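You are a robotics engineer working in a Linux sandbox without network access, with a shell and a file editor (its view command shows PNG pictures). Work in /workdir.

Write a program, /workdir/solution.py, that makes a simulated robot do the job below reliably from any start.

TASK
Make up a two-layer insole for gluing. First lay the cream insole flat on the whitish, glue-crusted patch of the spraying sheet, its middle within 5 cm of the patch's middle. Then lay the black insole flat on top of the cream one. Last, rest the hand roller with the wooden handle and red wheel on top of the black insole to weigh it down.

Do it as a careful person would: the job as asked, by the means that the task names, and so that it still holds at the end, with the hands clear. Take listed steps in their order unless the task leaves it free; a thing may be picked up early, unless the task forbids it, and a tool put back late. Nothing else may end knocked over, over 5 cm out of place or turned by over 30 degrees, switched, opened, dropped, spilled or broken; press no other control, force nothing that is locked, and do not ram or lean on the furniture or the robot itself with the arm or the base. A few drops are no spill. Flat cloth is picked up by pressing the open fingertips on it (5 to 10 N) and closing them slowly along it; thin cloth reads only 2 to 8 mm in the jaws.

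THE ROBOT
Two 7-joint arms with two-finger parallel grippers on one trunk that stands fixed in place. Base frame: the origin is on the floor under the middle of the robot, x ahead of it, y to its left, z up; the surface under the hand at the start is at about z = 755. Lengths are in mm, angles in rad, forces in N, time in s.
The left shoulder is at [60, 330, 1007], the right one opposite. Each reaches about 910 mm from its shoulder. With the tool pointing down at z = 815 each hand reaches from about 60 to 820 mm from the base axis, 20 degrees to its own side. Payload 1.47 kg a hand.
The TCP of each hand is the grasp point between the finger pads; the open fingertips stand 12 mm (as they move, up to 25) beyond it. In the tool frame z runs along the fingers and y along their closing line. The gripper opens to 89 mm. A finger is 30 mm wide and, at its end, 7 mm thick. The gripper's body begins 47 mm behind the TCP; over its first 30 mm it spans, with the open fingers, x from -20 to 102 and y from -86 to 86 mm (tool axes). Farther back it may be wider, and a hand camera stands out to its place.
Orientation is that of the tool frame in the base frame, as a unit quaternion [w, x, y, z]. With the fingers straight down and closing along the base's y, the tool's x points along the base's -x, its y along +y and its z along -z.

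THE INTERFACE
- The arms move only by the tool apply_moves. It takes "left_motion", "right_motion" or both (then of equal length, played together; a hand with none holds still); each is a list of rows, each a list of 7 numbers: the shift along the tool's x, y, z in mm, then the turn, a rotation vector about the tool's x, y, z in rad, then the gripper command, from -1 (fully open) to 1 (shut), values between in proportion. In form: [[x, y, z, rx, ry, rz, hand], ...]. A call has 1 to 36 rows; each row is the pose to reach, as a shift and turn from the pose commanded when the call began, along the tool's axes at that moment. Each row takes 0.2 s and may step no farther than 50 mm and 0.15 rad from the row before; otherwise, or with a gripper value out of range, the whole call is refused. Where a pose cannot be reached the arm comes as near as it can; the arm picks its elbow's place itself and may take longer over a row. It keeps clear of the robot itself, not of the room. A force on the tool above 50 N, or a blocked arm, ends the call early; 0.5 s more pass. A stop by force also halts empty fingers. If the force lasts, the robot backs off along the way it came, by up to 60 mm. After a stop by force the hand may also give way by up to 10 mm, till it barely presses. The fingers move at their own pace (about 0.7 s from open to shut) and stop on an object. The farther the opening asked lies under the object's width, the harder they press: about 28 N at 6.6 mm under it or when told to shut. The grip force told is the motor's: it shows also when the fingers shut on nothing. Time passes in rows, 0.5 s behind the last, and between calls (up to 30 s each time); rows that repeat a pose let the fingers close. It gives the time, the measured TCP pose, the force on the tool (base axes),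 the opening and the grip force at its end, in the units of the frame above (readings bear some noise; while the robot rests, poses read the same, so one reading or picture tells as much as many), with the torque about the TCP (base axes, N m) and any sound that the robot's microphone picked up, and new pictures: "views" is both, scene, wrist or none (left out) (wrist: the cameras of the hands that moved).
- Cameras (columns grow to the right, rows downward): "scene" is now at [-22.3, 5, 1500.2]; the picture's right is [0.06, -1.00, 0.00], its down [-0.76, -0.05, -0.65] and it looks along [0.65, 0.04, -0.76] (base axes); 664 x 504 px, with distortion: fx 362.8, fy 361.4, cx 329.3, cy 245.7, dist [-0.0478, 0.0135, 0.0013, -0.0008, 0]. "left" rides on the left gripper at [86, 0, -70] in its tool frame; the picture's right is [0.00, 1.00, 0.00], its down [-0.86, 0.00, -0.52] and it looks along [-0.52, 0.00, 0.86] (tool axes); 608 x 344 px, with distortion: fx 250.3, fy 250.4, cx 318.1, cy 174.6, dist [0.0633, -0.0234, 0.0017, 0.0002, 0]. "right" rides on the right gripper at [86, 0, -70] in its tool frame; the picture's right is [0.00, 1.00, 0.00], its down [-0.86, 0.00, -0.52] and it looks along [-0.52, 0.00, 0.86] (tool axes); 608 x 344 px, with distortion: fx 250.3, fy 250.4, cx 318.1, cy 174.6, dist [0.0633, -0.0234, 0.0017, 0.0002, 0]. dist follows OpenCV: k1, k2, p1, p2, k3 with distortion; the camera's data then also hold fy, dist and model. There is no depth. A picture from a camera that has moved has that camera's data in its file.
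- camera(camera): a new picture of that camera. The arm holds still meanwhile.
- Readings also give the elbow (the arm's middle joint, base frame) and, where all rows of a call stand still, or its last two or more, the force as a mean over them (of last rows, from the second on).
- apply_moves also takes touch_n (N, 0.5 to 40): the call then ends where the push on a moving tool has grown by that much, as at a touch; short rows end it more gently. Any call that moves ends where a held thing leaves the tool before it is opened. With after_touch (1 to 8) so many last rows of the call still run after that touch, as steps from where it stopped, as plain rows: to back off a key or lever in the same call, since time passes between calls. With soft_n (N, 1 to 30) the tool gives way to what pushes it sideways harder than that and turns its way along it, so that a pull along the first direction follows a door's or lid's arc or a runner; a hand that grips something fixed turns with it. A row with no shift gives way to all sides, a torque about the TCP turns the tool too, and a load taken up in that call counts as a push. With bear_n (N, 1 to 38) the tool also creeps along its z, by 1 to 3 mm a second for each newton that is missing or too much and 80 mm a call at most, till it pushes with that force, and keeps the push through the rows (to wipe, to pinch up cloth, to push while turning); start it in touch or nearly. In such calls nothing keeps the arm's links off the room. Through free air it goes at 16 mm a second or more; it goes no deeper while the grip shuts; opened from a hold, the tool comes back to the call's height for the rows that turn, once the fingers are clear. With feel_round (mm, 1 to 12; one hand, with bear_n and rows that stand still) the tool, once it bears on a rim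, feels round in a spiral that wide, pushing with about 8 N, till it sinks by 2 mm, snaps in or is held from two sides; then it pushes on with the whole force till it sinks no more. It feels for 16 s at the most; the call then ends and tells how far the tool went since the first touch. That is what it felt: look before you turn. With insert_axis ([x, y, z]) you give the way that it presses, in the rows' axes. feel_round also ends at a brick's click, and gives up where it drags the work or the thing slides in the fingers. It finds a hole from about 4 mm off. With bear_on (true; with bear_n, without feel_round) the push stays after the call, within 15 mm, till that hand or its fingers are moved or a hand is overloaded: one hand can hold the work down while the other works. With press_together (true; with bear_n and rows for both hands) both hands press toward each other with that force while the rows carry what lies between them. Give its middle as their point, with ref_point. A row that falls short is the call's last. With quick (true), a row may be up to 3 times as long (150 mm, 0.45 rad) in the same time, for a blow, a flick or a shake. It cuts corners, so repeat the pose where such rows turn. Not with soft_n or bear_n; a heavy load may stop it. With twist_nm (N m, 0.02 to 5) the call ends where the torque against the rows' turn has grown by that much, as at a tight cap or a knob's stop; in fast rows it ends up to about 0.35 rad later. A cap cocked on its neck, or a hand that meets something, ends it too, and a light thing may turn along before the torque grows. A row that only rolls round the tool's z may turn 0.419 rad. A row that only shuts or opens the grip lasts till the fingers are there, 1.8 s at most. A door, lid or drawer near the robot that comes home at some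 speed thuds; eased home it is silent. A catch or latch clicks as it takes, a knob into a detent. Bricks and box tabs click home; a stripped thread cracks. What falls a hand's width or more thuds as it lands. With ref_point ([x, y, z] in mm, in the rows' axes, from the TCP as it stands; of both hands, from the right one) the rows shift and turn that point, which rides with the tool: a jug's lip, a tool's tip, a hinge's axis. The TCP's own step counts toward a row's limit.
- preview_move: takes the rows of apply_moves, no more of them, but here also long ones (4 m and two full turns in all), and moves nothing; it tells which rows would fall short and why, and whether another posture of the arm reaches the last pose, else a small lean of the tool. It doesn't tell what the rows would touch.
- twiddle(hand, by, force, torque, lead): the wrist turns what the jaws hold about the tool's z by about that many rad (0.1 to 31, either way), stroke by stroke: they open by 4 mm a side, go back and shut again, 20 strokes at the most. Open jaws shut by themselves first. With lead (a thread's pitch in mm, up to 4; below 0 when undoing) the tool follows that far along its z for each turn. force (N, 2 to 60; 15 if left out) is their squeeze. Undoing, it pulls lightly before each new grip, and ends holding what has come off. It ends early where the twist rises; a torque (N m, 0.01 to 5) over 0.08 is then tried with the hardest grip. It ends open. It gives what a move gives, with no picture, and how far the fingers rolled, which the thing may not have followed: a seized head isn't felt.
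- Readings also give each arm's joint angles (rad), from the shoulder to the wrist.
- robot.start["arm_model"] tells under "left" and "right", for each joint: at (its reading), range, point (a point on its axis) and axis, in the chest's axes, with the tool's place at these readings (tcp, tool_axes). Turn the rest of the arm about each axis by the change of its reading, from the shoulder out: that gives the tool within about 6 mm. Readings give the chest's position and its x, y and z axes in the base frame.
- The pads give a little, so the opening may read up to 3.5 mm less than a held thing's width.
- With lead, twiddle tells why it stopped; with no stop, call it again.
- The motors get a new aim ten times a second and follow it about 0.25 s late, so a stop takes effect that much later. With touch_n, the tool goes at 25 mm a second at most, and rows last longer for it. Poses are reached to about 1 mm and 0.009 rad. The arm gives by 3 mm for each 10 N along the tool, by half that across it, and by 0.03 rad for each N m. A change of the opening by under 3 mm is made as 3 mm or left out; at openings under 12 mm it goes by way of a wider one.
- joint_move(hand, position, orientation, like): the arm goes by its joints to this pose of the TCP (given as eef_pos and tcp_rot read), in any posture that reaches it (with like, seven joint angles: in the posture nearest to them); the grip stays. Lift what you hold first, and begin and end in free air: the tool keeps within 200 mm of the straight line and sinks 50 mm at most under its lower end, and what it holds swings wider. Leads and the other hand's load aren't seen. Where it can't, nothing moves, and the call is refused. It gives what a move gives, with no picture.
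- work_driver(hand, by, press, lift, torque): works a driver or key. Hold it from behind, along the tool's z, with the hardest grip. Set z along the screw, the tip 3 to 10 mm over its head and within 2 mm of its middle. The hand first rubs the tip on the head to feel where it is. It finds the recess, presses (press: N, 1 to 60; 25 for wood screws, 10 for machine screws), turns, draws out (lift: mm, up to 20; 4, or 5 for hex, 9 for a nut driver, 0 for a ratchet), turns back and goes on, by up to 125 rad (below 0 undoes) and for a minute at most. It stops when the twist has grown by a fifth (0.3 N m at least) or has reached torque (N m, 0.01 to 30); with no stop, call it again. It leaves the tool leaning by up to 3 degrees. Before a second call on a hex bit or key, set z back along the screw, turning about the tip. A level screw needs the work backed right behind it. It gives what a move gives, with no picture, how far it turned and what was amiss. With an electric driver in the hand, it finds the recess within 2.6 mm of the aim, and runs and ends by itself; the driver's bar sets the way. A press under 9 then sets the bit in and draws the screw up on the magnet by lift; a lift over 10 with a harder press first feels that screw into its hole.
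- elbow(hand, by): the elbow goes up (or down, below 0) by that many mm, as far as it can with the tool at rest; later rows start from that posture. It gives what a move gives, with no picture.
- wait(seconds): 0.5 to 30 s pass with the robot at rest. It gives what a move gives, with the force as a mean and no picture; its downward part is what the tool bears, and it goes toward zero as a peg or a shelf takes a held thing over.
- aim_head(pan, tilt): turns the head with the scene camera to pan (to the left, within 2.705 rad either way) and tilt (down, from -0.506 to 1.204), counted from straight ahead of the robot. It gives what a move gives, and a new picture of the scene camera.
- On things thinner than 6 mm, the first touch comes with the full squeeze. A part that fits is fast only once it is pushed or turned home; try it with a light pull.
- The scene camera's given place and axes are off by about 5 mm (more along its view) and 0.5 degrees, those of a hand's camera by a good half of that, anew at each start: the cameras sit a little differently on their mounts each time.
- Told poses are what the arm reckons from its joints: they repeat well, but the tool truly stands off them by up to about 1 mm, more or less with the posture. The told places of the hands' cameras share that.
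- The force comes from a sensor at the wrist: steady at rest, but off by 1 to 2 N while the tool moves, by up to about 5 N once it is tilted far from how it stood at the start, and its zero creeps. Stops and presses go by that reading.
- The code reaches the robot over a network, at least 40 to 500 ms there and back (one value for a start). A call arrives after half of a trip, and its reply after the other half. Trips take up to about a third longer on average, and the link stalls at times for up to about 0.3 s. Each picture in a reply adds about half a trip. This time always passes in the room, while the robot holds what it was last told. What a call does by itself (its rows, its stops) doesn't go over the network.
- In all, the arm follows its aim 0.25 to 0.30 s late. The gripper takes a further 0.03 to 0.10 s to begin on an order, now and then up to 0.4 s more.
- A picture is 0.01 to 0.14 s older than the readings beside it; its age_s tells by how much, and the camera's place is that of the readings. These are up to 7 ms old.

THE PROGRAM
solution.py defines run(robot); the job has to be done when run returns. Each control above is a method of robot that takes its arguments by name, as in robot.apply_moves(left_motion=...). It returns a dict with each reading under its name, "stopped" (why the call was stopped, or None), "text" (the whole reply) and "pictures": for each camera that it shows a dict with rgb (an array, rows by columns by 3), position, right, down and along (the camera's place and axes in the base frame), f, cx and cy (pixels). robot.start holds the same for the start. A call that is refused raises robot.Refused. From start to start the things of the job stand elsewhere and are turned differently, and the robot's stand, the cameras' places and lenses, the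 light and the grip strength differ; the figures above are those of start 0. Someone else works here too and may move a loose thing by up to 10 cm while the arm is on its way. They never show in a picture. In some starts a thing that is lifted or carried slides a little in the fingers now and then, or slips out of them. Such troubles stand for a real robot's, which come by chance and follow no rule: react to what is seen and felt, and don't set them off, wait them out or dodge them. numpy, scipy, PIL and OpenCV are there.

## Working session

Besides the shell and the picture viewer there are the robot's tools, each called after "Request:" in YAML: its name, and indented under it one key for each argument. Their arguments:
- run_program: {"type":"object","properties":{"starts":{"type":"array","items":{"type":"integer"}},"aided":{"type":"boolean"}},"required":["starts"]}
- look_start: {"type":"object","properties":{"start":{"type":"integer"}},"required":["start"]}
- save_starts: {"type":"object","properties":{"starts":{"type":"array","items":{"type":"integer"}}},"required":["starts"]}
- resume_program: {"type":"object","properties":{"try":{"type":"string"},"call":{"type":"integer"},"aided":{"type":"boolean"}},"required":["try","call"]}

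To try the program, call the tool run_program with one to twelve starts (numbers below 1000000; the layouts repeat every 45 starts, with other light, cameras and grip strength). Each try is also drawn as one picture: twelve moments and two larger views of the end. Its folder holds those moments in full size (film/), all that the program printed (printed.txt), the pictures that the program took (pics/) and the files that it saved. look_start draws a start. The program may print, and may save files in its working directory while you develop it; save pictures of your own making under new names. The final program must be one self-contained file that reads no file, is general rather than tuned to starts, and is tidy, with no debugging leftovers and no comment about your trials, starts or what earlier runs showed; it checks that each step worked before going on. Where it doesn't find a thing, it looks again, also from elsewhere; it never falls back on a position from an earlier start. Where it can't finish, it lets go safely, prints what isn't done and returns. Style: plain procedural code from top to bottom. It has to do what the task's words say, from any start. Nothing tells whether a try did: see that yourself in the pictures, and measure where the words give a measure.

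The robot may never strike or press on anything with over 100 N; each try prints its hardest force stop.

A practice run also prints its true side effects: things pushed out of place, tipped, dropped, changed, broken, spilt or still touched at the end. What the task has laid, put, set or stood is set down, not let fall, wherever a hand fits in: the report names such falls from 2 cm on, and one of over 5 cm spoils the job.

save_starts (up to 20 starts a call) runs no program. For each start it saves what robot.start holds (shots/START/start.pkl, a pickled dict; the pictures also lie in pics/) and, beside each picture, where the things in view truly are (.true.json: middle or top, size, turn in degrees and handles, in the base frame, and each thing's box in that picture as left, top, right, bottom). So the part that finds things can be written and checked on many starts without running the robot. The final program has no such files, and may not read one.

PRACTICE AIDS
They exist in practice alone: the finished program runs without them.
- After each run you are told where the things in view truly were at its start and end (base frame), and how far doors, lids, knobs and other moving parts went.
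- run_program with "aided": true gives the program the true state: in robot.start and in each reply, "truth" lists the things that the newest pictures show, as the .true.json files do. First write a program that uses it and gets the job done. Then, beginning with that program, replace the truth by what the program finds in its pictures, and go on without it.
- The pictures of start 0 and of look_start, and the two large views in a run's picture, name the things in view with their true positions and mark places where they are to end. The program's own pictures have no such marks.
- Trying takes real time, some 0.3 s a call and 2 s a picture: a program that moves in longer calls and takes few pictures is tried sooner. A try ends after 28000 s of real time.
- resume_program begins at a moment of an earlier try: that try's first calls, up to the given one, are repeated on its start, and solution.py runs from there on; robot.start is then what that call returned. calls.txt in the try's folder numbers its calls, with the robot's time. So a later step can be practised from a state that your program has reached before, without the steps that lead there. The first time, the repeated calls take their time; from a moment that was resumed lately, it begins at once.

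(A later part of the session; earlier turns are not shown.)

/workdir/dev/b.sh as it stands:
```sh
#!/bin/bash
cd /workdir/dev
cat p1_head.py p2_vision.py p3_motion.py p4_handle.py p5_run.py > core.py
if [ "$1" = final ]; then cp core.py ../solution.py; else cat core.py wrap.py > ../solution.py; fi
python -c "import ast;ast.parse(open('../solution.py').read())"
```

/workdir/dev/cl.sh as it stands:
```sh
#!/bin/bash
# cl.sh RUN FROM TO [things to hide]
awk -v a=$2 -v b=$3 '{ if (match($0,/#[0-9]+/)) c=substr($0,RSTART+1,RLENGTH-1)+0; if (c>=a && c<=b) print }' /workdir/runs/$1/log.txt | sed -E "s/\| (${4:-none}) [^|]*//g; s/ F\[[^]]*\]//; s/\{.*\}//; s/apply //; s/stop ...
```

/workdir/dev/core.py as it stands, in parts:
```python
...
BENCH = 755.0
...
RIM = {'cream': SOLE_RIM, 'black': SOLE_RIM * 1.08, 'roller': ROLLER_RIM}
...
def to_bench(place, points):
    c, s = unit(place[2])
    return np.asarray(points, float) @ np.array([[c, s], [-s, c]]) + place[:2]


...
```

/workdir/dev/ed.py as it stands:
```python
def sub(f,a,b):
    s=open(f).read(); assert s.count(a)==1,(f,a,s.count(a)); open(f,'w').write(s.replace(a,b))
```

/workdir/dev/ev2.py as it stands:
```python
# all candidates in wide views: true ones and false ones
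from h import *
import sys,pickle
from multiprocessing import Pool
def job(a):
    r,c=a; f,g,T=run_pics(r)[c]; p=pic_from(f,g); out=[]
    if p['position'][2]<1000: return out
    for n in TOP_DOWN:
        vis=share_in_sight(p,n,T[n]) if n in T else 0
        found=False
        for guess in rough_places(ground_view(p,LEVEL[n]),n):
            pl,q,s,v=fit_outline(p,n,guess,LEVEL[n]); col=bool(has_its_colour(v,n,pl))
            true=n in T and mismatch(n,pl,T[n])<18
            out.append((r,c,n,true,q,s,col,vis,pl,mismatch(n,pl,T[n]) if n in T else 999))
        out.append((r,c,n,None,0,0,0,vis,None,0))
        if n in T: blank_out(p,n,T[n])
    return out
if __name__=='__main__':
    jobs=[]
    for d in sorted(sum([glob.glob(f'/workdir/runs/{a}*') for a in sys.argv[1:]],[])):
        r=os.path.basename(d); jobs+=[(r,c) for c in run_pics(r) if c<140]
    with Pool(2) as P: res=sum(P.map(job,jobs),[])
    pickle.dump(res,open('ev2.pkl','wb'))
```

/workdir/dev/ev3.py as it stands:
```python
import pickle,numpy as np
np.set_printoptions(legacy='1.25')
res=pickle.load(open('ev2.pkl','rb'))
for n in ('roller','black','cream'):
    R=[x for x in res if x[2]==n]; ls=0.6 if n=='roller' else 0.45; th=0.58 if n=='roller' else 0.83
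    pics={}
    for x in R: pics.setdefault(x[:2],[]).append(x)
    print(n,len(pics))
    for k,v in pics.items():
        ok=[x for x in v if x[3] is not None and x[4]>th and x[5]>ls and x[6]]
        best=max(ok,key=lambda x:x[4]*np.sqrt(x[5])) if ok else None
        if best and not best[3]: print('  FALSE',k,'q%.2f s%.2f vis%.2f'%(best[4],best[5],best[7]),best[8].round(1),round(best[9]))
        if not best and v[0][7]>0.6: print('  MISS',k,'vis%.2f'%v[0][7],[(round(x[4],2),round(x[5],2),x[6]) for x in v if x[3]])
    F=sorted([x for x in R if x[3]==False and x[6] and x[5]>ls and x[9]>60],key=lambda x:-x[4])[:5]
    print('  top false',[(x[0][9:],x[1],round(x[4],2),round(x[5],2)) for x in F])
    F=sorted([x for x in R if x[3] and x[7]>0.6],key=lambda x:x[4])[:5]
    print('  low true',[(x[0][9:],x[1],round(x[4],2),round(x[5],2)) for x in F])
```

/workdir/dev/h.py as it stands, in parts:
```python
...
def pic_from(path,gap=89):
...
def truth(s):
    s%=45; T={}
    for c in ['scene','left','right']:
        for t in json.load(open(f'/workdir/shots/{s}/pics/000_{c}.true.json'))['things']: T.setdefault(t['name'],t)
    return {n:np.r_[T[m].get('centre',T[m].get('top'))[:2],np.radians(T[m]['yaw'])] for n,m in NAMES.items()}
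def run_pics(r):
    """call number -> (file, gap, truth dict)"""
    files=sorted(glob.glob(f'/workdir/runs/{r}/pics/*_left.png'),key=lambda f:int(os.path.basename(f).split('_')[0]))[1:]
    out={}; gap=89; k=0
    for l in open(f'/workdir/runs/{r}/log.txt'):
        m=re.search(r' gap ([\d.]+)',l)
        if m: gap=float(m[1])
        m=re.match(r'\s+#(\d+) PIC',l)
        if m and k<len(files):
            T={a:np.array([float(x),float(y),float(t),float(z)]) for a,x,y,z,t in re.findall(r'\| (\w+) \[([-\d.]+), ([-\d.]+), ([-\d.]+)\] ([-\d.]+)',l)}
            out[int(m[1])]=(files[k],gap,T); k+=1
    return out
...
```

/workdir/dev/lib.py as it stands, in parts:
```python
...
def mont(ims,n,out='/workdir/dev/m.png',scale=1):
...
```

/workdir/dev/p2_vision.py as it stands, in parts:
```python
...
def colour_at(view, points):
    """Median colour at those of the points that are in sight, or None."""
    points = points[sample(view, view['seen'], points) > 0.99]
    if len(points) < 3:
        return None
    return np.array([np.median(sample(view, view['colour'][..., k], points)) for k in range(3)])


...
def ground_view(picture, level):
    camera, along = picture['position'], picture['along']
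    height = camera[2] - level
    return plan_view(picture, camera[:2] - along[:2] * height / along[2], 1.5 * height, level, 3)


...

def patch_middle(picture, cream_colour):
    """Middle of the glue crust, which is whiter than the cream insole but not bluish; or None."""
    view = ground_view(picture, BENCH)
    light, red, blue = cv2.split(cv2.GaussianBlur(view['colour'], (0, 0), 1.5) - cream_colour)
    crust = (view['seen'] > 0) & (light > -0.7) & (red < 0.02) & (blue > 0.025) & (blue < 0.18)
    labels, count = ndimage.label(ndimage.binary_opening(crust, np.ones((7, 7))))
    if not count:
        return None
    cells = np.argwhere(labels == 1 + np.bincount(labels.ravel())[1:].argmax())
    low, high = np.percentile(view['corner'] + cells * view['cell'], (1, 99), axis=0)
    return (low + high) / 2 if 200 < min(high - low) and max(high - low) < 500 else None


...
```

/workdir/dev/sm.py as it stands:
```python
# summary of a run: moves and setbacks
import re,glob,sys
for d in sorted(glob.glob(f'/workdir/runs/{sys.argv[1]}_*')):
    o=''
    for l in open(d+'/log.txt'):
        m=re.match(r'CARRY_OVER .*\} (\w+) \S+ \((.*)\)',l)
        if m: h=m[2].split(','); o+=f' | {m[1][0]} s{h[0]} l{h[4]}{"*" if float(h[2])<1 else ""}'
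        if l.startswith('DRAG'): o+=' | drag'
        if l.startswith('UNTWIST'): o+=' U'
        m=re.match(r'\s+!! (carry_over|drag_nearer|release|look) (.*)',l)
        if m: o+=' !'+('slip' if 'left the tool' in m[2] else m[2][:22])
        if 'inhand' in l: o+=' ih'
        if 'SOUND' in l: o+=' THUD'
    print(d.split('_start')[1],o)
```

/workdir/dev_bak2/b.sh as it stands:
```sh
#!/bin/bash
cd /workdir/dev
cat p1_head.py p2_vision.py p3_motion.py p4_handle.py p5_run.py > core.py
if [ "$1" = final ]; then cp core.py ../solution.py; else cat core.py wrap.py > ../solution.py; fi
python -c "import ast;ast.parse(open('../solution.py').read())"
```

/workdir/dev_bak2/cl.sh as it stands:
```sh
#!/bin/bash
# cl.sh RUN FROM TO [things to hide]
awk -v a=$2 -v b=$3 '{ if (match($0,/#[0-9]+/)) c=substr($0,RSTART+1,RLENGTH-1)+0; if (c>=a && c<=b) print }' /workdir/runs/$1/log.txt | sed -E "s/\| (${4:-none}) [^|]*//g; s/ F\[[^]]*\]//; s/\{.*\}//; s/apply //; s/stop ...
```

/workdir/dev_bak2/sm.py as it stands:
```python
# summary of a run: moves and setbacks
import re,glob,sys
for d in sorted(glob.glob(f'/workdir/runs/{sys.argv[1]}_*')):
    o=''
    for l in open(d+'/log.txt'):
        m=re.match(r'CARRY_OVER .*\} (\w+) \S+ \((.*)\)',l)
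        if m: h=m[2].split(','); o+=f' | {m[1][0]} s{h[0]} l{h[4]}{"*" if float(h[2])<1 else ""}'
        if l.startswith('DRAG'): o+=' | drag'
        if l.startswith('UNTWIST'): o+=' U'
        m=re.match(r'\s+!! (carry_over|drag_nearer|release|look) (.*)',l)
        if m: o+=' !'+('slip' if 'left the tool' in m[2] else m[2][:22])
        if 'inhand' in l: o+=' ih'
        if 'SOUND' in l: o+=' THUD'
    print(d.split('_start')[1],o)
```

Request:
run_program:
  starts: [70,51,47,74,75,76,77,78]
  aided: true

```text
start 70: the program ran to its end; ended at 357 s after 145 calls; force stops 0; side effects: none; picture: runs/017_start70/film.png
truly, at the start (base frame, mm): medium foam insole middle [696.0, 326.0, 755.0], turned -179.0 degrees; spraying sheet top [785.0, 135.0, 755.0], turned -90.0 degrees; large black foam insole middle [648.0, 670.0, 758.0], turned -56.0 degrees; hand roller middle [279.0, 97.0, 763.0], turned -38.0 degrees; glue flow knob middle [527.0, 39.0, 765.0], turned to 360.0 degrees (shut 0.0, open 360.0); spray width knob middle [527.0, 62.0, 765.0], turned to 180.0 degrees (shut 0.0, open 180.0); roller wheel middle [339.0, 49.0, 769.0], turned to -0.0 degrees (shut 0.0, open 360.0); glue spray gun middle [618.0, 22.0, 771.0], turned 21.0 degrees; spray gun trigger middle [624.0, 24.0, 771.0], turned to -0.0 degrees (shut 0.0, open 16.0); crumpled film scrap middle [718.0, -109.0, 755.0]; rubber band middle [784.0, -28.0, 756.0], turned -75.0 degrees
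truly, at the end (base frame, mm): spraying sheet top [785.0, 135.0, 755.0], turned -90.0 degrees; large black foam insole middle [768.0, 143.0, 759.0], turned 167.0 degrees; hand roller middle [778.0, 133.0, 774.0], turned 165.0 degrees; roller wheel middle [704.0, 154.0, 780.0], turned to 3.8 degrees (shut 0.0, open 360.0); spray gun trigger middle [624.0, 24.0, 771.0], turned to -0.0 degrees (shut 0.0, open 16.0); glue spray gun middle [618.0, 22.0, 771.0], turned 21.0 degrees; rubber band middle [784.0, -28.0, 756.0], turned -75.0 degrees; spray width knob middle [527.0, 62.0, 765.0], turned to 180.0 degrees (shut 0.0, open 180.0); glue flow knob middle [527.0, 39.0, 765.0], turned to 360.0 degrees (shut 0.0, open 360.0); rubber band middle [827.0, -31.0, 756.0], turned -75.0 degrees; crumpled film scrap middle [718.0, -109.0, 755.0]; blue air hose middle [591.0, -499.0, 797.0]; spray can button middle [1121.0, 133.0, 924.0], slid to -0.0 (shut 0.0, open 3.0); spray can middle [1121.0, 133.0, 835.0], turned -102.0 degrees; dusty bag of rags middle [1085.0, 9.0, 794.0], turned -98.0 degrees; small bottle middle [1122.0, 184.0, 813.0], turned -90.0 degrees
truly, parts that move: glue flow knob turns from 0 (shut) to 360 (open) degrees: 360 at the start, 360 to 360 on the way, 360 at the end; spray width knob turns from 0 (shut) to 180 (open) degrees: 180 at the start, 180 to 180 on the way, 180 at the end; roller wheel turns from 0 (shut) to 360 (open) degrees: -0 at the start, -0 to 4.1 on the way, 3.8 at the end; spray gun trigger turns from 0 (shut) to 16 (open) degrees: -0 at the start, -0 to -0 on the way, -0 at the end; spray can button slides from 0 (shut) to 3 (open) mm: -0 at the start, -0 to -0 on the way, -0 at the end
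Setback with the black insole: the fingers hold nothing
Setback with the roller: stopped in row 6 (left hand): the held thing left the tool; the commanded pose is now the measured one
Done: the cream insole lies on the patch, the black one on it, the roller on top.

start 51: the program ran to its end; ended at 261 s after 139 calls; force stops 0; side effects: none; picture: runs/017_start51/film.png
truly, at the start (base frame, mm): medium foam insole middle [696.0, 326.0, 755.0], turned -179.0 degrees; spraying sheet top [785.0, 135.0, 755.0], turned -90.0 degrees; large black foam insole middle [807.0, 519.0, 758.0], turned -152.0 degrees; hand roller middle [441.0, 292.0, 763.0], turned -88.0 degrees; glue flow knob middle [527.0, 39.0, 765.0], turned to 360.0 degrees (shut 0.0, open 360.0); spray width knob middle [527.0, 62.0, 765.0], turned to 180.0 degrees (shut 0.0, open 180.0); glue spray gun middle [618.0, 22.0, 771.0], turned 21.0 degrees; spray gun trigger middle [624.0, 24.0, 771.0], turned to -0.0 degrees (shut 0.0, open 16.0); roller wheel middle [443.0, 215.0, 769.0], turned to -0.0 degrees (shut 0.0, open 360.0); crumpled film scrap middle [718.0, -109.0, 755.0]; rubber band middle [784.0, -28.0, 756.0], turned -75.0 degrees
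truly, at the end (base frame, mm): medium foam insole middle [773.0, 147.0, 756.0], turned 165.0 degrees; spraying sheet top [785.0, 135.0, 755.0], turned -90.0 degrees; large black foam insole middle [771.0, 143.0, 759.0], turned 163.0 degrees; hand roller middle [783.0, 131.0, 774.0], turned 161.0 degrees; roller wheel middle [710.0, 157.0, 780.0], turned to 10.7 degrees (shut 0.0, open 360.0); spray gun trigger middle [624.0, 24.0, 771.0], turned to -0.0 degrees (shut 0.0, open 16.0); glue spray gun middle [618.0, 22.0, 771.0], turned 21.0 degrees; rubber band middle [784.0, -28.0, 756.0], turned -75.0 degrees; spray width knob middle [527.0, 62.0, 765.0], turned to 180.0 degrees (shut 0.0, open 180.0); glue flow knob middle [527.0, 39.0, 765.0], turned to 360.0 degrees (shut 0.0, open 360.0); rubber band middle [827.0, -31.0, 756.0], turned -75.0 degrees; crumpled film scrap middle [718.0, -109.0, 755.0]; blue air hose middle [591.0, -499.0, 797.0]; spray can middle [1121.0, 133.0, 835.0], turned -102.0 degrees; dusty bag of rags middle [1085.0, 9.0, 794.0], turned -98.0 degrees
truly, parts that move: glue flow knob turns from 0 (shut) to 360 (open) degrees: 360 at the start, 360 to 360 on the way, 360 at the end; spray width knob turns from 0 (shut) to 180 (open) degrees: 180 at the start, 180 to 180 on the way, 180 at the end; spray gun trigger turns from 0 (shut) to 16 (open) degrees: -0 at the start, -0 to -0 on the way, -0 at the end; roller wheel turns from 0 (shut) to 360 (open) degrees: -0 at the start, -0 to 10.7 on the way, 10.7 at the end
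Setback with the cream insole: stopped in row 8 (left hand): the held thing left the tool; the commanded pose is now the measured one
Setback with the black insole: stopped in row 11 (left hand): the held thing left the tool; the commanded pose is now the measured one
Setback with the roller: stopped in row 17 (left hand): the held thing left the tool; the commanded pose is now the measured one
Done: the cream insole lies on the patch, the black one on it, the roller on top.

start 47: the program ran to its end; ended at 316 s after 165 calls; force stops 0; side effects: none; picture: runs/017_start47/film.png
truly, at the start (base frame, mm): medium foam insole middle [696.0, 276.0, 755.0], turned -179.0 degrees; spraying sheet top [785.0, 85.0, 755.0], turned -90.0 degrees; large black foam insole middle [794.0, 425.0, 758.0], turned 30.0 degrees; hand roller middle [417.0, 253.0, 763.0], turned -51.0 degrees; spray width knob middle [527.0, 12.0, 765.0], turned to 180.0 degrees (shut 0.0, open 180.0); glue flow knob middle [527.0, -11.0, 765.0], turned to 360.0 degrees (shut 0.0, open 360.0); roller wheel middle [465.0, 192.0, 769.0], turned to -0.0 degrees (shut 0.0, open 360.0); glue spray gun middle [618.0, -28.0, 771.0], turned 21.0 degrees; spray gun trigger middle [624.0, -26.0, 771.0], turned to -0.0 degrees (shut 0.0, open 16.0); crumpled film scrap middle [718.0, -159.0, 755.0]; rubber band middle [784.0, -78.0, 756.0], turned -75.0 degrees
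truly, at the end (base frame, mm): medium foam insole middle [772.0, 103.0, 756.0], turned 161.0 degrees; spraying sheet top [785.0, 85.0, 755.0], turned -90.0 degrees; large black foam insole middle [772.0, 105.0, 759.0], turned 161.0 degrees; hand roller middle [782.0, 97.0, 774.0], turned 158.0 degrees; roller wheel middle [711.0, 126.0, 780.0], turned to 5.1 degrees (shut 0.0, open 360.0); spray gun trigger middle [624.0, -26.0, 771.0], turned to -0.0 degrees (shut 0.0, open 16.0); glue spray gun middle [618.0, -28.0, 771.0], turned 21.0 degrees; rubber band middle [784.0, -78.0, 756.0], turned -75.0 degrees; spray width knob middle [527.0, 12.0, 765.0], turned to 180.0 degrees (shut 0.0, open 180.0); glue flow knob middle [527.0, -11.0, 765.0], turned to 360.0 degrees (shut 0.0, open 360.0); rubber band middle [827.0, -81.0, 756.0], turned -75.0 degrees; crumpled film scrap middle [718.0, -159.0, 755.0]; blue air hose middle [591.0, -549.0, 797.0]; spray can middle [1121.0, 83.0, 835.0], turned -102.0 degrees; dusty bag of rags middle [1085.0, -41.0, 794.0], turned -98.0 degrees; blue crate lid middle [658.0, -395.0, 757.0], turned -90.0 degrees
truly, parts that move: spray width knob turns from 0 (shut) to 180 (open) degrees: 180 at the start, 180 to 180 on the way, 180 at the end; glue flow knob turns from 0 (shut) to 360 (open) degrees: 360 at the start, 360 to 360 on the way, 360 at the end; roller wheel turns from 0 (shut) to 360 (open) degrees: -0 at the start, -0.9 to 5.1 on the way, 5.1 at the end; spray gun trigger turns from 0 (shut) to 16 (open) degrees: -0 at the start, -0 to -0 on the way, -0 at the end; extractor fan blades turns from 0 (shut) to 360 (open) degrees: 0 at the start, 0 to 0 on the way, 0 at the end
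Setback with the black insole: stopped in row 16 (left hand): the held thing left the tool; the commanded pose is now the measured one
Setback with the black insole: stopped in row 19 (left hand): the held thing left the tool; the commanded pose is now the measured one
Setback with the roller: stopped in row 8 (left hand): the held thing left the tool; the commanded pose is now the measured one
Done: the cream insole lies on the patch, the black one on it, the roller on top.

start 74: the program ran to its end; ended at 228 s after 98 calls; force stops 0; side effects: none; picture: runs/017_start74/film.png
truly, at the start (base frame, mm): medium foam insole middle [746.0, 276.0, 755.0], turned -179.0 degrees; spraying sheet top [835.0, 85.0, 755.0], turned -90.0 degrees; large black foam insole middle [720.0, 601.0, 758.0], turned 125.0 degrees; hand roller middle [440.0, 224.0, 763.0], turned -47.0 degrees; spray width knob middle [577.0, 11.0, 765.0], turned to 180.0 degrees (shut 0.0, open 180.0); glue flow knob middle [577.0, -11.0, 765.0], turned to 360.0 degrees (shut 0.0, open 360.0); roller wheel middle [492.0, 167.0, 769.0], turned to -0.0 degrees (shut 0.0, open 360.0); glue spray gun middle [668.0, -28.0, 771.0], turned 21.0 degrees; spray gun trigger middle [674.0, -26.0, 771.0], turned to -0.0 degrees (shut 0.0, open 16.0)
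truly, at the end (base frame, mm): medium foam insole middle [845.0, 109.0, 756.0], turned 165.0 degrees; spraying sheet top [835.0, 85.0, 755.0], turned -90.0 degrees; large black foam insole middle [846.0, 110.0, 759.0], turned 164.0 degrees; hand roller middle [836.0, 108.0, 774.0], turned 161.0 degrees; roller wheel middle [763.0, 133.0, 780.0], turned to 3.6 degrees (shut 0.0, open 360.0); spray gun trigger middle [674.0, -26.0, 771.0], turned to -0.0 degrees (shut 0.0, open 16.0); glue spray gun middle [668.0, -28.0, 771.0], turned 21.0 degrees; spray width knob middle [577.0, 11.0, 765.0], turned to 180.0 degrees (shut 0.0, open 180.0); rubber band middle [834.0, -78.0, 756.0], turned -75.0 degrees; glue flow knob middle [577.0, -11.0, 765.0], turned to 360.0 degrees (shut 0.0, open 360.0); rubber band middle [877.0, -81.0, 756.0], turned -75.0 degrees; crumpled film scrap middle [768.0, -159.0, 755.0]; spray can button middle [1171.0, 83.0, 924.0], slid to -0.0 (shut 0.0, open 3.0); lid middle [1172.0, 134.0, 866.0], turned -90.0 degrees; blue air hose middle [641.0, -549.0, 797.0]; spray can middle [1171.0, 83.0, 835.0], turned -102.0 degrees
truly, parts that move: spray width knob turns from 0 (shut) to 180 (open) degrees: 180 at the start, 180 to 180 on the way, 180 at the end; glue flow knob turns from 0 (shut) to 360 (open) degrees: 360 at the start, 360 to 360 on the way, 360 at the end; roller wheel turns from 0 (shut) to 360 (open) degrees: -0 at the start, -0 to 3.6 on the way, 3.6 at the end; spray gun trigger turns from 0 (shut) to 16 (open) degrees: -0 at the start, -0 to -0 on the way, -0 at the end; spray can button slides from 0 (shut) to 3 (open) mm: -0 at the start, -0 to -0 on the way, -0 at the end
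Done: the cream insole lies on the patch, the black one on it, the roller on top.

start 75: the program ran to its end; ended at 226 s after 108 calls; force stops 0; side effects: none; picture: runs/017_start75/film.png
truly, at the start (base frame, mm): medium foam insole middle [746.0, 326.0, 755.0], turned -179.0 degrees; spraying sheet top [835.0, 135.0, 755.0], turned -90.0 degrees; large black foam insole middle [708.0, 496.0, 758.0], turned -16.0 degrees; hand roller middle [472.0, 281.0, 763.0], turned -128.0 degrees; glue flow knob middle [577.0, 39.0, 765.0], turned to 360.0 degrees (shut 0.0, open 360.0); spray width knob middle [577.0, 62.0, 765.0], turned to 180.0 degrees (shut 0.0, open 180.0); glue spray gun middle [668.0, 23.0, 771.0], turned 21.0 degrees; spray gun trigger middle [674.0, 24.0, 771.0], turned to -0.0 degrees (shut 0.0, open 16.0); roller wheel middle [424.0, 221.0, 769.0], turned to -0.0 degrees (shut 0.0, open 360.0); crumpled film scrap middle [768.0, -109.0, 755.0]; rubber band middle [834.0, -28.0, 756.0], turned -75.0 degrees; yellow glue hose middle [819.0, -306.0, 901.0]; rubber band middle [877.0, -31.0, 756.0], turned -75.0 degrees; woven sack of foam blanks middle [759.0, -341.0, 824.0], turned -89.0 degrees; blue crate lid middle [708.0, -345.0, 757.0], turned -90.0 degrees
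truly, at the end (base frame, mm): medium foam insole middle [824.0, 150.0, 756.0], turned 167.0 degrees; spraying sheet top [835.0, 135.0, 755.0], turned -90.0 degrees; large black foam insole middle [825.0, 150.0, 759.0], turned 168.0 degrees; hand roller middle [836.0, 143.0, 774.0], turned 165.0 degrees; roller wheel middle [761.0, 164.0, 780.0], turned to -1.2 degrees (shut 0.0, open 360.0); spray gun trigger middle [674.0, 24.0, 771.0], turned to -0.0 degrees (shut 0.0, open 16.0); glue spray gun middle [668.0, 23.0, 771.0], turned 21.0 degrees; rubber band middle [834.0, -28.0, 756.0], turned -75.0 degrees; spray width knob middle [577.0, 62.0, 765.0], turned to 180.0 degrees (shut 0.0, open 180.0); rubber band middle [877.0, -31.0, 756.0], turned -75.0 degrees; glue flow knob middle [577.0, 39.0, 765.0], turned to 360.0 degrees (shut 0.0, open 360.0); crumpled film scrap middle [768.0, -109.0, 755.0]; blue air hose middle [641.0, -499.0, 797.0]; spray can middle [1171.0, 133.0, 835.0], turned -102.0 degrees; dusty bag of rags middle [1135.0, 9.0, 794.0], turned -98.0 degrees; small bottle middle [1172.0, 184.0, 813.0], turned -90.0 degrees
truly, parts that move: glue flow knob turns from 0 (shut) to 360 (open) degrees: 360 at the start, 360 to 360 on the way, 360 at the end; spray width knob turns from 0 (shut) to 180 (open) degrees: 180 at the start, 180 to 180 on the way, 180 at the end; spray gun trigger turns from 0 (shut) to 16 (open) degrees: -0 at the start, -0 to -0 on the way, -0 at the end; roller wheel turns from 0 (shut) to 360 (open) degrees: -0 at the start, -3.5 to -0 on the way, -1.2 at the end
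Done: the cream insole lies on the patch, the black one on it, the roller on top.

start 76: the program ran to its end; ended at 196 s after 92 calls; force stops 0; side effects: none; picture: runs/017_start76/film.png
truly, at the start (base frame, mm): medium foam insole middle [746.0, 276.0, 755.0], turned -179.0 degrees; spraying sheet top [835.0, 85.0, 755.0], turned -90.0 degrees; large black foam insole middle [844.0, 504.0, 758.0], turned -111.0 degrees; hand roller middle [474.0, 236.0, 763.0], turned -78.0 degrees; glue flow knob middle [577.0, -11.0, 765.0], turned to 360.0 degrees (shut 0.0, open 360.0); spray width knob middle [577.0, 12.0, 765.0], turned to 180.0 degrees (shut 0.0, open 180.0); glue spray gun middle [668.0, -27.0, 771.0], turned 21.0 degrees; spray gun trigger middle [674.0, -26.0, 771.0], turned to -0.0 degrees (shut 0.0, open 16.0); roller wheel middle [490.0, 160.0, 769.0], turned to -0.0 degrees (shut 0.0, open 360.0); crumpled film scrap middle [768.0, -159.0, 755.0]; rubber band middle [834.0, -78.0, 756.0], turned -75.0 degrees; rubber band middle [877.0, -81.0, 756.0], turned -75.0 degrees
truly, at the end (base frame, mm): medium foam insole middle [828.0, 99.0, 756.0], turned 165.0 degrees; spraying sheet top [835.0, 85.0, 755.0], turned -90.0 degrees; large black foam insole middle [830.0, 100.0, 759.0], turned 166.0 degrees; hand roller middle [828.0, 98.0, 774.0], turned 163.0 degrees; roller wheel middle [754.0, 121.0, 780.0], turned to -0.8 degrees (shut 0.0, open 360.0); spray gun trigger middle [674.0, -26.0, 771.0], turned to -0.0 degrees (shut 0.0, open 16.0); glue spray gun middle [668.0, -27.0, 771.0], turned 21.0 degrees; rubber band middle [834.0, -78.0, 756.0], turned -75.0 degrees; spray width knob middle [577.0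, 12.0, 765.0], turned to 180.0 degrees (shut 0.0, open 180.0); glue flow knob middle [577.0, -11.0, 765.0], turned to 360.0 degrees (shut 0.0, open 360.0); rubber band middle [877.0, -81.0, 756.0], turned -75.0 degrees; crumpled film scrap middle [768.0, -159.0, 755.0]; spray can button middle [1171.0, 83.0, 924.0], slid to -0.0 (shut 0.0, open 3.0); blue air hose middle [641.0, -549.0, 797.0]; spray can middle [1171.0, 83.0, 835.0], turned -102.0 degrees; dusty bag of rags middle [1135.0, -41.0, 794.0], turned -98.0 degrees
truly, parts that move: glue flow knob turns from 0 (shut) to 360 (open) degrees: 360 at the start, 360 to 360 on the way, 360 at the end; spray width knob turns from 0 (shut) to 180 (open) degrees: 180 at the start, 180 to 180 on the way, 180 at the end; spray gun trigger turns from 0 (shut) to 16 (open) degrees: -0 at the start, -0 to -0 on the way, -0 at the end; roller wheel turns from 0 (shut) to 360 (open) degrees: -0 at the start, -1.1 to -0 on the way, -0.8 at the end; spray can button slides from 0 (shut) to 3 (open) mm: -0 at the start, -0 to -0 on the way, -0 at the end
Setback with the black insole: it is not where it was seen
Done: the cream insole lies on the patch, the black one on it, the roller on top.

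start 77: the program ran to its end; ended at 252 s after 124 calls; force stops 0; side effects: none; picture: runs/017_start77/film.png
truly, at the start (base frame, mm): medium foam insole middle [696.0, 226.0, 755.0], turned -179.0 degrees; spraying sheet top [785.0, 35.0, 755.0], turned -90.0 degrees; large black foam insole middle [783.0, 504.0, 758.0], turned 12.0 degrees; hand roller middle [380.0, 98.0, 763.0], turned -138.0 degrees; spray width knob middle [527.0, -38.0, 765.0], turned to 180.0 degrees (shut 0.0, open 180.0); glue flow knob middle [527.0, -61.0, 765.0], turned to 360.0 degrees (shut 0.0, open 360.0); roller wheel middle [322.0, 47.0, 769.0], turned to -0.0 degrees (shut 0.0, open 360.0); glue spray gun middle [618.0, -78.0, 771.0], turned 21.0 degrees; spray gun trigger middle [624.0, -76.0, 771.0], turned to -0.0 degrees (shut 0.0, open 16.0); rubber band middle [784.0, -128.0, 756.0], turned -75.0 degrees
truly, at the end (base frame, mm): medium foam insole middle [777.0, 53.0, 756.0], turned 161.0 degrees; spraying sheet top [785.0, 35.0, 755.0], turned -90.0 degrees; large black foam insole middle [778.0, 53.0, 759.0], turned 162.0 degrees; hand roller middle [790.0, 45.0, 774.0], turned 158.0 degrees; roller wheel middle [719.0, 74.0, 779.0], turned to -9.4 degrees (shut 0.0, open 360.0); spray gun trigger middle [624.0, -76.0, 771.0], turned to -0.0 degrees (shut 0.0, open 16.0); glue spray gun middle [618.0, -78.0, 771.0], turned 21.0 degrees; rubber band middle [784.0, -128.0, 756.0], turned -75.0 degrees; spray width knob middle [527.0, -38.0, 765.0], turned to 180.0 degrees (shut 0.0, open 180.0); rubber band middle [827.0, -131.0, 756.0], turned -75.0 degrees; glue flow knob middle [527.0, -61.0, 765.0], turned to 360.0 degrees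 (shut 0.0, open 360.0); crumpled film scrap middle [718.0, -209.0, 755.0]; blue air hose middle [591.0, -599.0, 797.0]; spray can middle [1121.0, 33.0, 835.0], turned -102.0 degrees; small bottle middle [1122.0, 84.0, 813.0], turned -90.0 degrees; dusty bag of rags middle [1085.0, -91.0, 794.0], turned -98.0 degrees
truly, parts that move: spray width knob turns from 0 (shut) to 180 (open) degrees: 180 at the start, 180 to 180 on the way, 180 at the end; glue flow knob turns from 0 (shut) to 360 (open) degrees: 360 at the start, 360 to 360 on the way, 360 at the end; roller wheel turns from 0 (shut) to 360 (open) degrees: -0 at the start, -11 to 1.2 on the way, -9.4 at the end; spray gun trigger turns from 0 (shut) to 16 (open) degrees: -0 at the start, -0 to -0 on the way, -0 at the end
Setback with the roller: stopped in row 7 (left hand): the held thing left the tool; the commanded pose is now the measured one
Done: the cream insole lies on the patch, the black one on it, the roller on top.

start 78: the program ran to its end; ended at 196 s after 91 calls; force stops 0; side effects: none; picture: runs/017_start78/film.png
truly, at the start (base frame, mm): medium foam insole middle [746.0, 276.0, 755.0], turned -179.0 degrees; spraying sheet top [835.0, 85.0, 755.0], turned -90.0 degrees; large black foam insole middle [874.0, 439.0, 758.0], turned -169.0 degrees; hand roller middle [465.0, 272.0, 763.0], turned 135.0 degrees; roller wheel middle [411.0, 327.0, 769.0], turned to 0.0 degrees (shut 0.0, open 360.0); glue flow knob middle [577.0, -11.0, 765.0], turned to 360.0 degrees (shut 0.0, open 360.0); spray width knob middle [577.0, 11.0, 765.0], turned to 180.0 degrees (shut 0.0, open 180.0); glue spray gun middle [668.0, -28.0, 771.0], turned 21.0 degrees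; spray gun trigger middle [674.0, -26.0, 771.0], turned to -0.0 degrees (shut 0.0, open 16.0); crumpled film scrap middle [768.0, -159.0, 755.0]
truly, at the end (base frame, mm): medium foam insole middle [821.0, 103.0, 756.0], turned 164.0 degrees; spraying sheet top [835.0, 85.0, 755.0], turned -90.0 degrees; large black foam insole middle [821.0, 104.0, 759.0], turned 164.0 degrees; hand roller middle [831.0, 96.0, 774.0], turned 161.0 degrees; roller wheel middle [758.0, 122.0, 780.0], turned to 2.2 degrees (shut 0.0, open 360.0); spray gun trigger middle [674.0, -26.0, 771.0], turned to -0.0 degrees (shut 0.0, open 16.0); glue spray gun middle [668.0, -28.0, 771.0], turned 21.0 degrees; spray width knob middle [577.0, 11.0, 765.0], turned to 180.0 degrees (shut 0.0, open 180.0); rubber band middle [834.0, -78.0, 756.0], turned -75.0 degrees; glue flow knob middle [577.0, -11.0, 765.0], turned to 360.0 degrees (shut 0.0, open 360.0); rubber band middle [877.0, -81.0, 756.0], turned -75.0 degrees; crumpled film scrap middle [768.0, -159.0, 755.0]; blue air hose middle [641.0, -549.0, 797.0]; spray can middle [1171.0, 83.0, 835.0], turned -102.0 degrees; dusty bag of rags middle [1135.0, -41.0, 794.0], turned -98.0 degrees
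truly, parts that move: roller wheel turns from 0 (shut) to 360 (open) degrees: 0 at the start, -0.1 to 2.2 on the way, 2.2 at the end; glue flow knob turns from 0 (shut) to 360 (open) degrees: 360 at the start, 360 to 360 on the way, 360 at the end; spray width knob turns from 0 (shut) to 180 (open) degrees: 180 at the start, 180 to 180 on the way, 180 at the end; spray gun trigger turns from 0 (shut) to 16 (open) degrees: -0 at the start, -0 to -0 on the way, -0 at the end
Done: the cream insole lies on the patch, the black one on it, the roller on top.
```

```bash
cd /workdir/dev; python sm.py 017; python - <<'EOF'
import re,glob,numpy as np
from h import truth
for d in sorted(glob.glob('/workdir/runs/01[23467]_*')):
    s=int(d.split('start')[1]); P=truth(s)['patch'][:2]
    v=[np.array(eval(m))-P for m in re.findall(r'patch_middle  -> (\(.*\))',open(d+'/log.txt').read())]
    print(s,' '.join('(%.0f,%.0f)'%tuple(x) for x in v),end=' | ')
EOF
echo; for r in 017_start70 014_start51; do grep -B14 -m1 "carry_over the fingers hold nothing" ../runs/$r/log.txt | sed -E 's/ j\[.*\]//; s/\| (cream|roller) [^|]*//g; s/stopped in row.*//' | cut -c1-150;  done; ./cl.sh 017_start74 84 98 'cream|black'
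```

```text
47  U | c s-40.0 l0.50 ih | b s-43.0 l0.20* !slip | b s-43.0 l0.00 ih | b s-43.0 l0.50 !slip | b s-43.0 l0.50 ih | r s72.0 l0.20 !slip | r s72.0 l0.20
51  U | c s-40.0 l0.50 !slip | c s-40.0 l0.50 ih | b s-43.0 l0.62 !slip | b s-43.0 l0.50 ih | r s72.0 l0.20 !slip | r s72.0 l0.20
70  U | c s-40.0 l0.50 ih | b s-43.0 l0.50 !the fingers hold nothi | b s-43.0 l0.62 ih | r s12.0 l0.20* U | r s72.0 l0.20 !slip | r s72.0 l0.20
74  U | c s-40.0 l0.85 ih | drag | b s-43.0 l0.85 ih | r s72.0 l0.20 U U
75  U | c s-40.0 l0.85 ih | b s-43.0 l0.20 ih | b s-43.0 l0.85 ih | r s72.0 l0.20
76  U | c s-40.0 l0.85 ih | drag !it is not where it was | b s-43.0 l0.85 ih | r s72.0 l0.20
77  U | c s-40.0 l0.85 ih | b s-43.0 l0.00* ih | b s-43.0 l0.62 ih | r s72.0 l0.20 !slip | r s72.0 l0.20
78  U | c s-40.0 l0.85 ih | b s-43.0 l0.85 ih | r s72.0 l0.20
46 (15,-7) (15,-8) | 48 (6,-8) (8,-5) | 53 (17,-8) (17,-6) | 54 (12,-10) (12,-9) | 65 (14,-13) (16,-11) | 66 (11,-8) (10,-5) | 67 (6,-7) (5,-6) | 7 (13,-7) (14,-4) | 71 (10,-8) (12,-7) | 72 (10,-9) (10,-7) | 0 (8,-7) (7,-8) | 54 (12,-10) (11,-10) | 58 (13,-7) (12,-7) | 60 (9,-10) (7,-12) | 61 (12,-10) (12,-10) | 65 (15,-14) (16,-10) | 67 (7,-7) (6,-7) | 69 (9,-5) (9,-6) | 72 (9,-8) (8,-7) | 79 (10,-6) (9,-8) | 47 (13,-9) (12,-10) | 49 (19,-2) (18,-3) | 50 (6,-10) (7,-10) | 51 (9,-15) (10,-13) | 55 (8,-7) (6,-8) | 56 (10,-6) (11,-5) | 57 (14,-8) (12,-8) | 58 (14,-7) (14,-8) | 61 (12,-9) (12,-8) | 65 (14,-13) (16,-10) | 47 (13,-8) (12,-10) | 51 (12,-15) (11,-14) | 58 (14,-6) (13,-9) | 59 (12,-4) (12,-4) | 62 (17,-9) (15,-11) | 63 (11,-9) (10,-8) | 64 (17,-8) (15,-12) | 68 (13,-11) (14,-13) | 70 (8,-13) (10,-11) | 73 (13,-8) (13,-9) | 47 (13,-8) (12,-9) | 51 (10,-15) (10,-13) | 70 (8,-13) (9,-11) | 74 (12,-5) (45,-3) | 75 (13,-11) (13,-9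) | 76 (18,-11) (17,-10) | 77 (12,-5) (12,-6) | 78 (8,-4) (7,-4) | 
   touch_down  -> 759.90  
   feel_ground  -> 756.82  
    #47 apply n4 t124 [625.9, 717.9, 789.2] F[-1.0, 0.6, -0.1] gap 81.5 0.1N  
    #48 apply n14 t126 [626.0, 718.7, 780.6] F[-1.2, 0.3, 0.4] gap 81.5 0.0N 
   touch_down  -> 760.33  
   feel_ground  -> 756.90  
    #49 apply n2 t128 [625.5, 718.6, 784.3] F[-0.8, 0.2, -0.4] gap 81.5 0.0N  
   stand_fingers  -> (627.1,712.0,756.6,8.3,0.50,-0.00)  
    #50 apply n3 t129 [624.4, 716.9, 777.4] F[-0.8, 0.3, 0.0] gap 81.5 0.0N  
    #51 PIC  | black [648.0, 670.0, 758.0] -0.98 t0 [757.0, 760.0] 
   confirm black -> (648.5,674.2,5.31) err (0.5,4.2,0.2) q0.99 s0.46
    #52 apply n10 t134 [626.1, 715.0, 783.2] F[-1.0, -0.7, 3.9] gap 56.7 12.3N  
   carry_height  -> 771.00  
    #53 apply n2 t136 [624.4, 715.3, 793.1] F[-0.9, 0.5, -0.4] gap 59.9 2.0N  
  !! carry_over the fingers hold nothing
   touch_down  -> 759.82  
   feel_ground  -> 756.88  
    #46 apply n3 t97 [851.5, 534.2, 790.1] F[0.3, -0.3, -0.2] gap 81.9 0.0N  
    #47 apply n15 t99 [851.7, 533.6, 781.0] F[0.1, -0.4, 0.5] gap 81.9 0.2N 
   touch_down  -> 760.13  
   feel_ground  -> 756.80  
    #48 apply n2 t100 [852.0, 533.4, 784.6] F[-0.3, -0.2, 0.3] gap 81.9 0.0N  
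   stand_fingers  -> (848.1,534.2,756.5,6.61,0.62,0.00)  
    #49 apply n3 t101 [851.8, 535.5, 778.3] F[0.1, 0.2, 0.0] gap 81.9 0.0N  
    #50 PIC  | black [807.0, 519.0, 758.0] -2.65 t0 [757.0, 760.0] 
   confirm black -> (808.0,517.3,3.62) err (1.0,-1.7,-0.5) q0.99 s0.46
    #51 apply n10 t104 [848.3, 534.8, 783.2] F[-0.5, -0.1, 3.4] gap 56.8 12.1N  
   carry_height  -> 771.00  
    #52 apply n2 t105 [848.0, 534.1, 794.0] F[0.0, -0.2, -0.3] gap 59.8 2.7N  
  !! carry_over the fingers hold nothing
    #84 n21 t191 [461.7, 218.4, 801.1] gap 58.3 25.7N j[-1.30, -1.37, 1.56, 2.36, 1.33, 1.26, 0.48]  
    #85 n21 t196 [431.5, 245.8, 800.9] gap 58.3 25.4N j[-1.25, -1.21, 1.51, 2.60, 1.51, 1.19, -1.1]  
    #86 n18 t200 [430.7, 245.8, 774.8] gap 58.3 25.9N j[-1.28, -1.22, 1.60, 2.60, 1.61, 1.15, -1.13] STOP16 force
   touch_down  -> 750.72  
    #87 n3 t201 [430.7, 245.6, 801.3] gap 58.3 25.6N j[-1.25, -1.20, 1.51, 2.60, 1.51, 1.19, -1.09]  
    #88 n10 t204 [532.2, 211.1, 801.3] gap 58.3 25.9N j[-1.49, -1.23, 1.63, 2.31, 1.64, 1.13, -1.07]  
    #89 n10 t207 [651.0, 170.3, 802.0] gap 58.3 25.3N j[-1.80, -1.29, 1.72, 1.87, 1.65, 1.11, -0.93]  
    #90 n10 t209 [770.4, 129.1, 803.0] gap 58.3 24.7N j[-2.15, -1.41, 1.77, 1.28, 1.61, 1.10, -0.69]  
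SET_DOWN  roller (833.6,107.4,2.80) (72.0,0.00,3.14,61.0,0.20)
    #91 n4 t211 [775.1, 128.3, 801.6] gap 58.3 25.5N j[-2.37, -1.44, 1.75, 0.92, 1.45, 1.33, -0.49]  
    #92 n19 t214 [775.9, 128.4, 785.0] gap 58.3 25.2N j[-2.37, -1.46, 1.76, 0.92, 1.46, 1.30, -0.49] STOP11 force
   touch_down  -> 760.96  
RELEASE  (765.8,131.7,761.0,5.94,0.20,0.00) 77
    #93 n10 t217 [776.6, 128.1, 781.1] gap 76.3 0.0N j[-2.37, -1.47, 1.76, 0.90, 1.46, 1.3, -0.49]  
    #94 n4 t218 [776.6, 127.3, 844.2] gap 76.3 0.1N j[-2.39, -1.38, 1.72, 0.86, 1.41, 1.39, -0.45]  
LOOK  (833.6,107.4,2.80) 300
UNTWIST 
    #95 n10 t221 [591.7, 329.4, 1049.7] gap 88.6 0.0N j[-1.95, -0.98, 1.25, 1.73, 1.10, 1.63, -1.03]  
    #96 joint n0 t224 [592.5, 329.6, 1050.4] gap 88.6 0.0N j[-0.00, -0.18, 0.00, 2.20, -0.00, 0.57, 0.00]  
    #97 n16 t228 [765.1, 126.7, 951.8] gap 88.6 0.1N j[0.18, 0.57, 0.11, 1.51, -0.11, 0.49, 0.07]  
    #98 PIC  | roller [836.0, 108.0, 774.0] 2.81 t0 [761.0, 788.0]
   confirm roller -> (831.6,109.3,2.83) err (-4.4,1.3,1.1) q0.75 s1.00
   confirm black -> (843.9,109.2,2.86) err (-2.1,-0.8,-0.2) q0.97 s1.00
   confirm cream -> None  q0.39 s0.27
   detect cream -> None  
OPEN_STEP 
```

```bash
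cd /workdir/dev; grep -n -B3 "patch_middle" ../runs/017_start74/log.txt | cut -c1-100; cat > pv.py <<'EOF'
from h import *
import sys
def patch_pics(r):
    calls=[];last=[]
    for l in open(f'/workdir/runs/{r}/log.txt'):
        m=re.match(r'\s+#(\d+) PIC',l)
        if m: last.append(int(m[1]))
        if 'patch_middle' in l: calls.append(last[-1])
    P=run_pics(r); cc=last[last.index(calls[0])-1]
    T=truth(int(r.split('start')[1]))
    col=colour_at(ground_view(pic_from(P[cc][0]),BENCH),to_bench(T['cream'],RIM['cream']*0.7))
    return [pic_from(P[c][0]) for c in calls],col,T
if __name__=='__main__':
    ims=[]
    for r in sys.argv[1:]:
        ps,col,T=patch_pics(r)
        for p in ps:
            view=ground_view(p,BENCH)
            light, red, blue = cv2.split(cv2.GaussianBlur(view['colour'], (0, 0), 1.5) - col)
            crust = (view['seen'] > 0) & (light > -0.7) & (red < 0.02) & (blue > 0.025) & (blue < 0.18)
            c=view['colour']; g=c[...,0]-(c[...,1]+c[...,2])/3
            im=np.uint8(np.clip(np.exp(np.dstack([g+c[...,1],g,g+c[...,2]]))*1.2,0,255))*np.uint8(view['seen'][...,None]>0)
            m=ndimage.binary_opening(crust,np.ones((7,7)))
            im[cv2.Canny(np.uint8(m)*255,50,100)>0]=(0,255,0)
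            im=np.ascontiguousarray(im[::-1,::-1]); ims.append(cv2.resize(im,(440,440)))
    mont(ims,4,scale=0.85)
EOF
python pv.py 017_start74 017_start76
```

```text
24-LOOK  (852.9,84.7) 400
25-    #12 apply n12 t45 [788.1, 104.6, 1050.2] F[-0.6, 0.2, -0.1] gap 88.9 0.1N j[0.194, 0.661, 0.1
26-    #13 PIC  | cream [746.0, 276.0, 755.0] -3.12 t1 [752.0, 758.0] | black [720.0, 601.0, 758.0] 
27:   patch_middle  -> (847.3,79.7)  
28-LOOK  (914.0,58.5) 440
29-    #14 apply n5 t47 [801.0, 94.9, 1086.8] F[0.0, -0.3, -0.2] gap 88.9 0.1N j[0.19, 0.614, 0.178,
30-    #15 PIC  | cream [746.0, 276.0, 755.0] -3.12 t1 [752.0, 758.0] | black [720.0, 601.0, 758.0] 
31:   patch_middle  -> (879.9,81.8)  
```

View /workdir/dev/m.png

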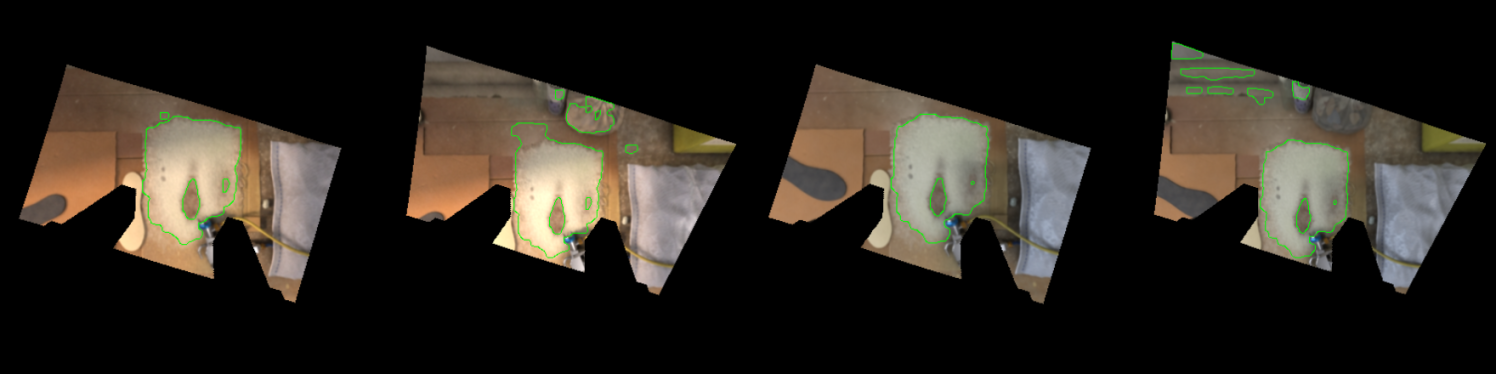

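```bash
cd /workdir/dev; cat > pv2.py <<'EOF'
from pv import *
import pickle
D=[]
for d in sorted(glob.glob('/workdir/runs/01[23467]_*')):
    r=os.path.basename(d); ps,col,T=patch_pics(r)
    for p in ps:
        v=ground_view(p,BENCH); D.append((r,cv2.GaussianBlur(v['colour'],(0,0),1.5)-col,v['seen']>0,v['corner'],T['patch'][:2]))
def largest(m):
    labels,count=ndimage.label(ndimage.binary_opening(m,np.ones((7,7))))
    return labels==1+np.bincount(labels.ravel())[1:].argmax()
def box(m,c,p=1): return np.percentile(c+np.argwhere(m)*3,(p,100-p),axis=0).mean(0)
R={}
for r,col,seen,c,P in D:
    light,red,blue=cv2.split(col)
    m=largest(seen&(light>-0.7)&(red<0.02)&(blue>0.025)&(blue<0.18))
    E={'A':box(m,c),'A5':box(m,c,5),'C':c+np.argwhere(ndimage.binary_fill_holes(m)).mean(0)*3}
    for t in (0.04,0.06,0.08):
        m2=largest(m&(red<np.median(red[m])+t)); E['B%.2f'%t]=box(m2,c)
    for t in (0.4,0.5,0.6):
        m2=largest(m&(light>np.median(light[m])-t)); E['L%.2f'%t]=box(m2,c)
    for k,e in E.items(): R.setdefault(k,[]).append(e-P)
for k,v in R.items():
    v=np.array(v); print(k,v.mean(0).round(1),v.std(0).round(1),v.min(0).round(),v.max(0).round())
EOF
python pv2.py
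```

```text
A [11.9 -8.5] [4.7 2.8] [  5. -15.] [46. -2.]
A5 [20.1 -8. ] [4.3 2.8] [ 13. -15.] [48. -2.]
C [30.5 -3.2] [4.2 3.2] [ 23. -10.] [47.  8.]
B0.04 [ 15.5 -14. ] [3.1 2.6] [  6. -19.] [22. -7.]
B0.06 [ 13.4 -11.4] [3.4 2.4] [  7. -16.] [30. -5.]
B0.08 [12.  -9.5] [4.7 2.9] [  4. -17.] [46. -2.]
L0.40 [11.8 -7.6] [3.1 2.9] [  5. -15.] [19. -1.]
L0.50 [11.7 -8.4] [3.  2.9] [  5. -15.] [19. -2.]
L0.60 [11.9 -8.5] [3.9 2.8] [  5. -15.] [36. -2.]
```

```bash
cd /workdir/dev; cat > e5.py <<'EOF'
from ed import sub
sub('p2_vision.py','''def patch_middle(picture, cream_colour):''','''def largest_blob(mask):
    labels, count = ndimage.label(ndimage.binary_opening(mask, np.ones((7, 7))))
    return labels == 1 + np.bincount(labels.ravel(), minlength=2)[1:].argmax()


def patch_middle(picture, cream_colour):''')
sub('p2_vision.py','''    labels, count = ndimage.label(ndimage.binary_opening(crust, np.ones((7, 7))))
    if not count:
        return None
    cells = np.argwhere(labels == 1 + np.bincount(labels.ravel())[1:].argmax())
    low, high = np.percentile(view['corner'] + cells * view['cell'], (1, 99), axis=0)
''','''    crust = largest_blob(crust)
    if crust.any():
        crust = largest_blob(crust & (light > np.median(light[crust]) - 0.45))
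    if not crust.any():
        return None
    low, high = np.percentile(view['corner'] + np.argwhere(crust) * view['cell'], (1, 99), axis=0)
''')
sub('p2_vision.py','''    labels, count = ndimage.label(ndimage.binary_opening(mask, np.ones((7, 7))))
''','''    labels = ndimage.label(ndimage.binary_opening(mask, np.ones((7, 7))))[0]
''')
EOF
python e5.py; ./b.sh; (python ev2.py 016 017 && python ev3.py) 2>&1 | cut -c1-220
```

```text
roller 193
  FALSE ('017_start76', 11) q0.67 s0.62 vis0.54 [481.5 235.5   4.8] 18
  MISS ('017_start78', 9) vis0.81 [(0.87, 0.81, False)]
  MISS ('017_start78', 11) vis0.70 [(0.82, 0.68, False)]
  top false [('70', 122, 0.27, 1.0), ('47', 126, 0.26, 0.91)]
  low true [('47', 11, 0.67, 0.72), ('47', 11, 0.68, 0.73), ('63', 9, 0.7, 1.0), ('51', 11, 0.71, 0.98), ('78', 16, 0.73, 0.77)]
black 193
  top false [('62', 107, 0.75, 0.58), ('63', 38, 0.74, 0.59), ('62', 38, 0.73, 0.57), ('63', 82, 0.73, 0.62), ('73', 11, 0.72, 0.67)]
  low true [('74', 69, 0.94, 1.0), ('70', 81, 0.96, 1.0), ('64', 61, 0.96, 1.0), ('77', 124, 0.97, 1.0), ('74', 98, 0.97, 1.0)]
cream 193
  MISS ('016_start62', 7) vis0.83 [(0.83, 0.85, True)]
  top false [('62', 107, 0.73, 0.62), ('63', 82, 0.72, 0.56), ('59', 11, 0.72, 0.7), ('77', 85, 0.72, 0.55), ('62', 88, 0.71, 0.61)]
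  low true [('62', 7, 0.83, 0.85), ('63', 7, 0.9, 0.68), ('75', 7, 0.93, 0.76), ('70', 114, 0.93, 1.0), ('51', 7, 0.93, 0.62)]
```

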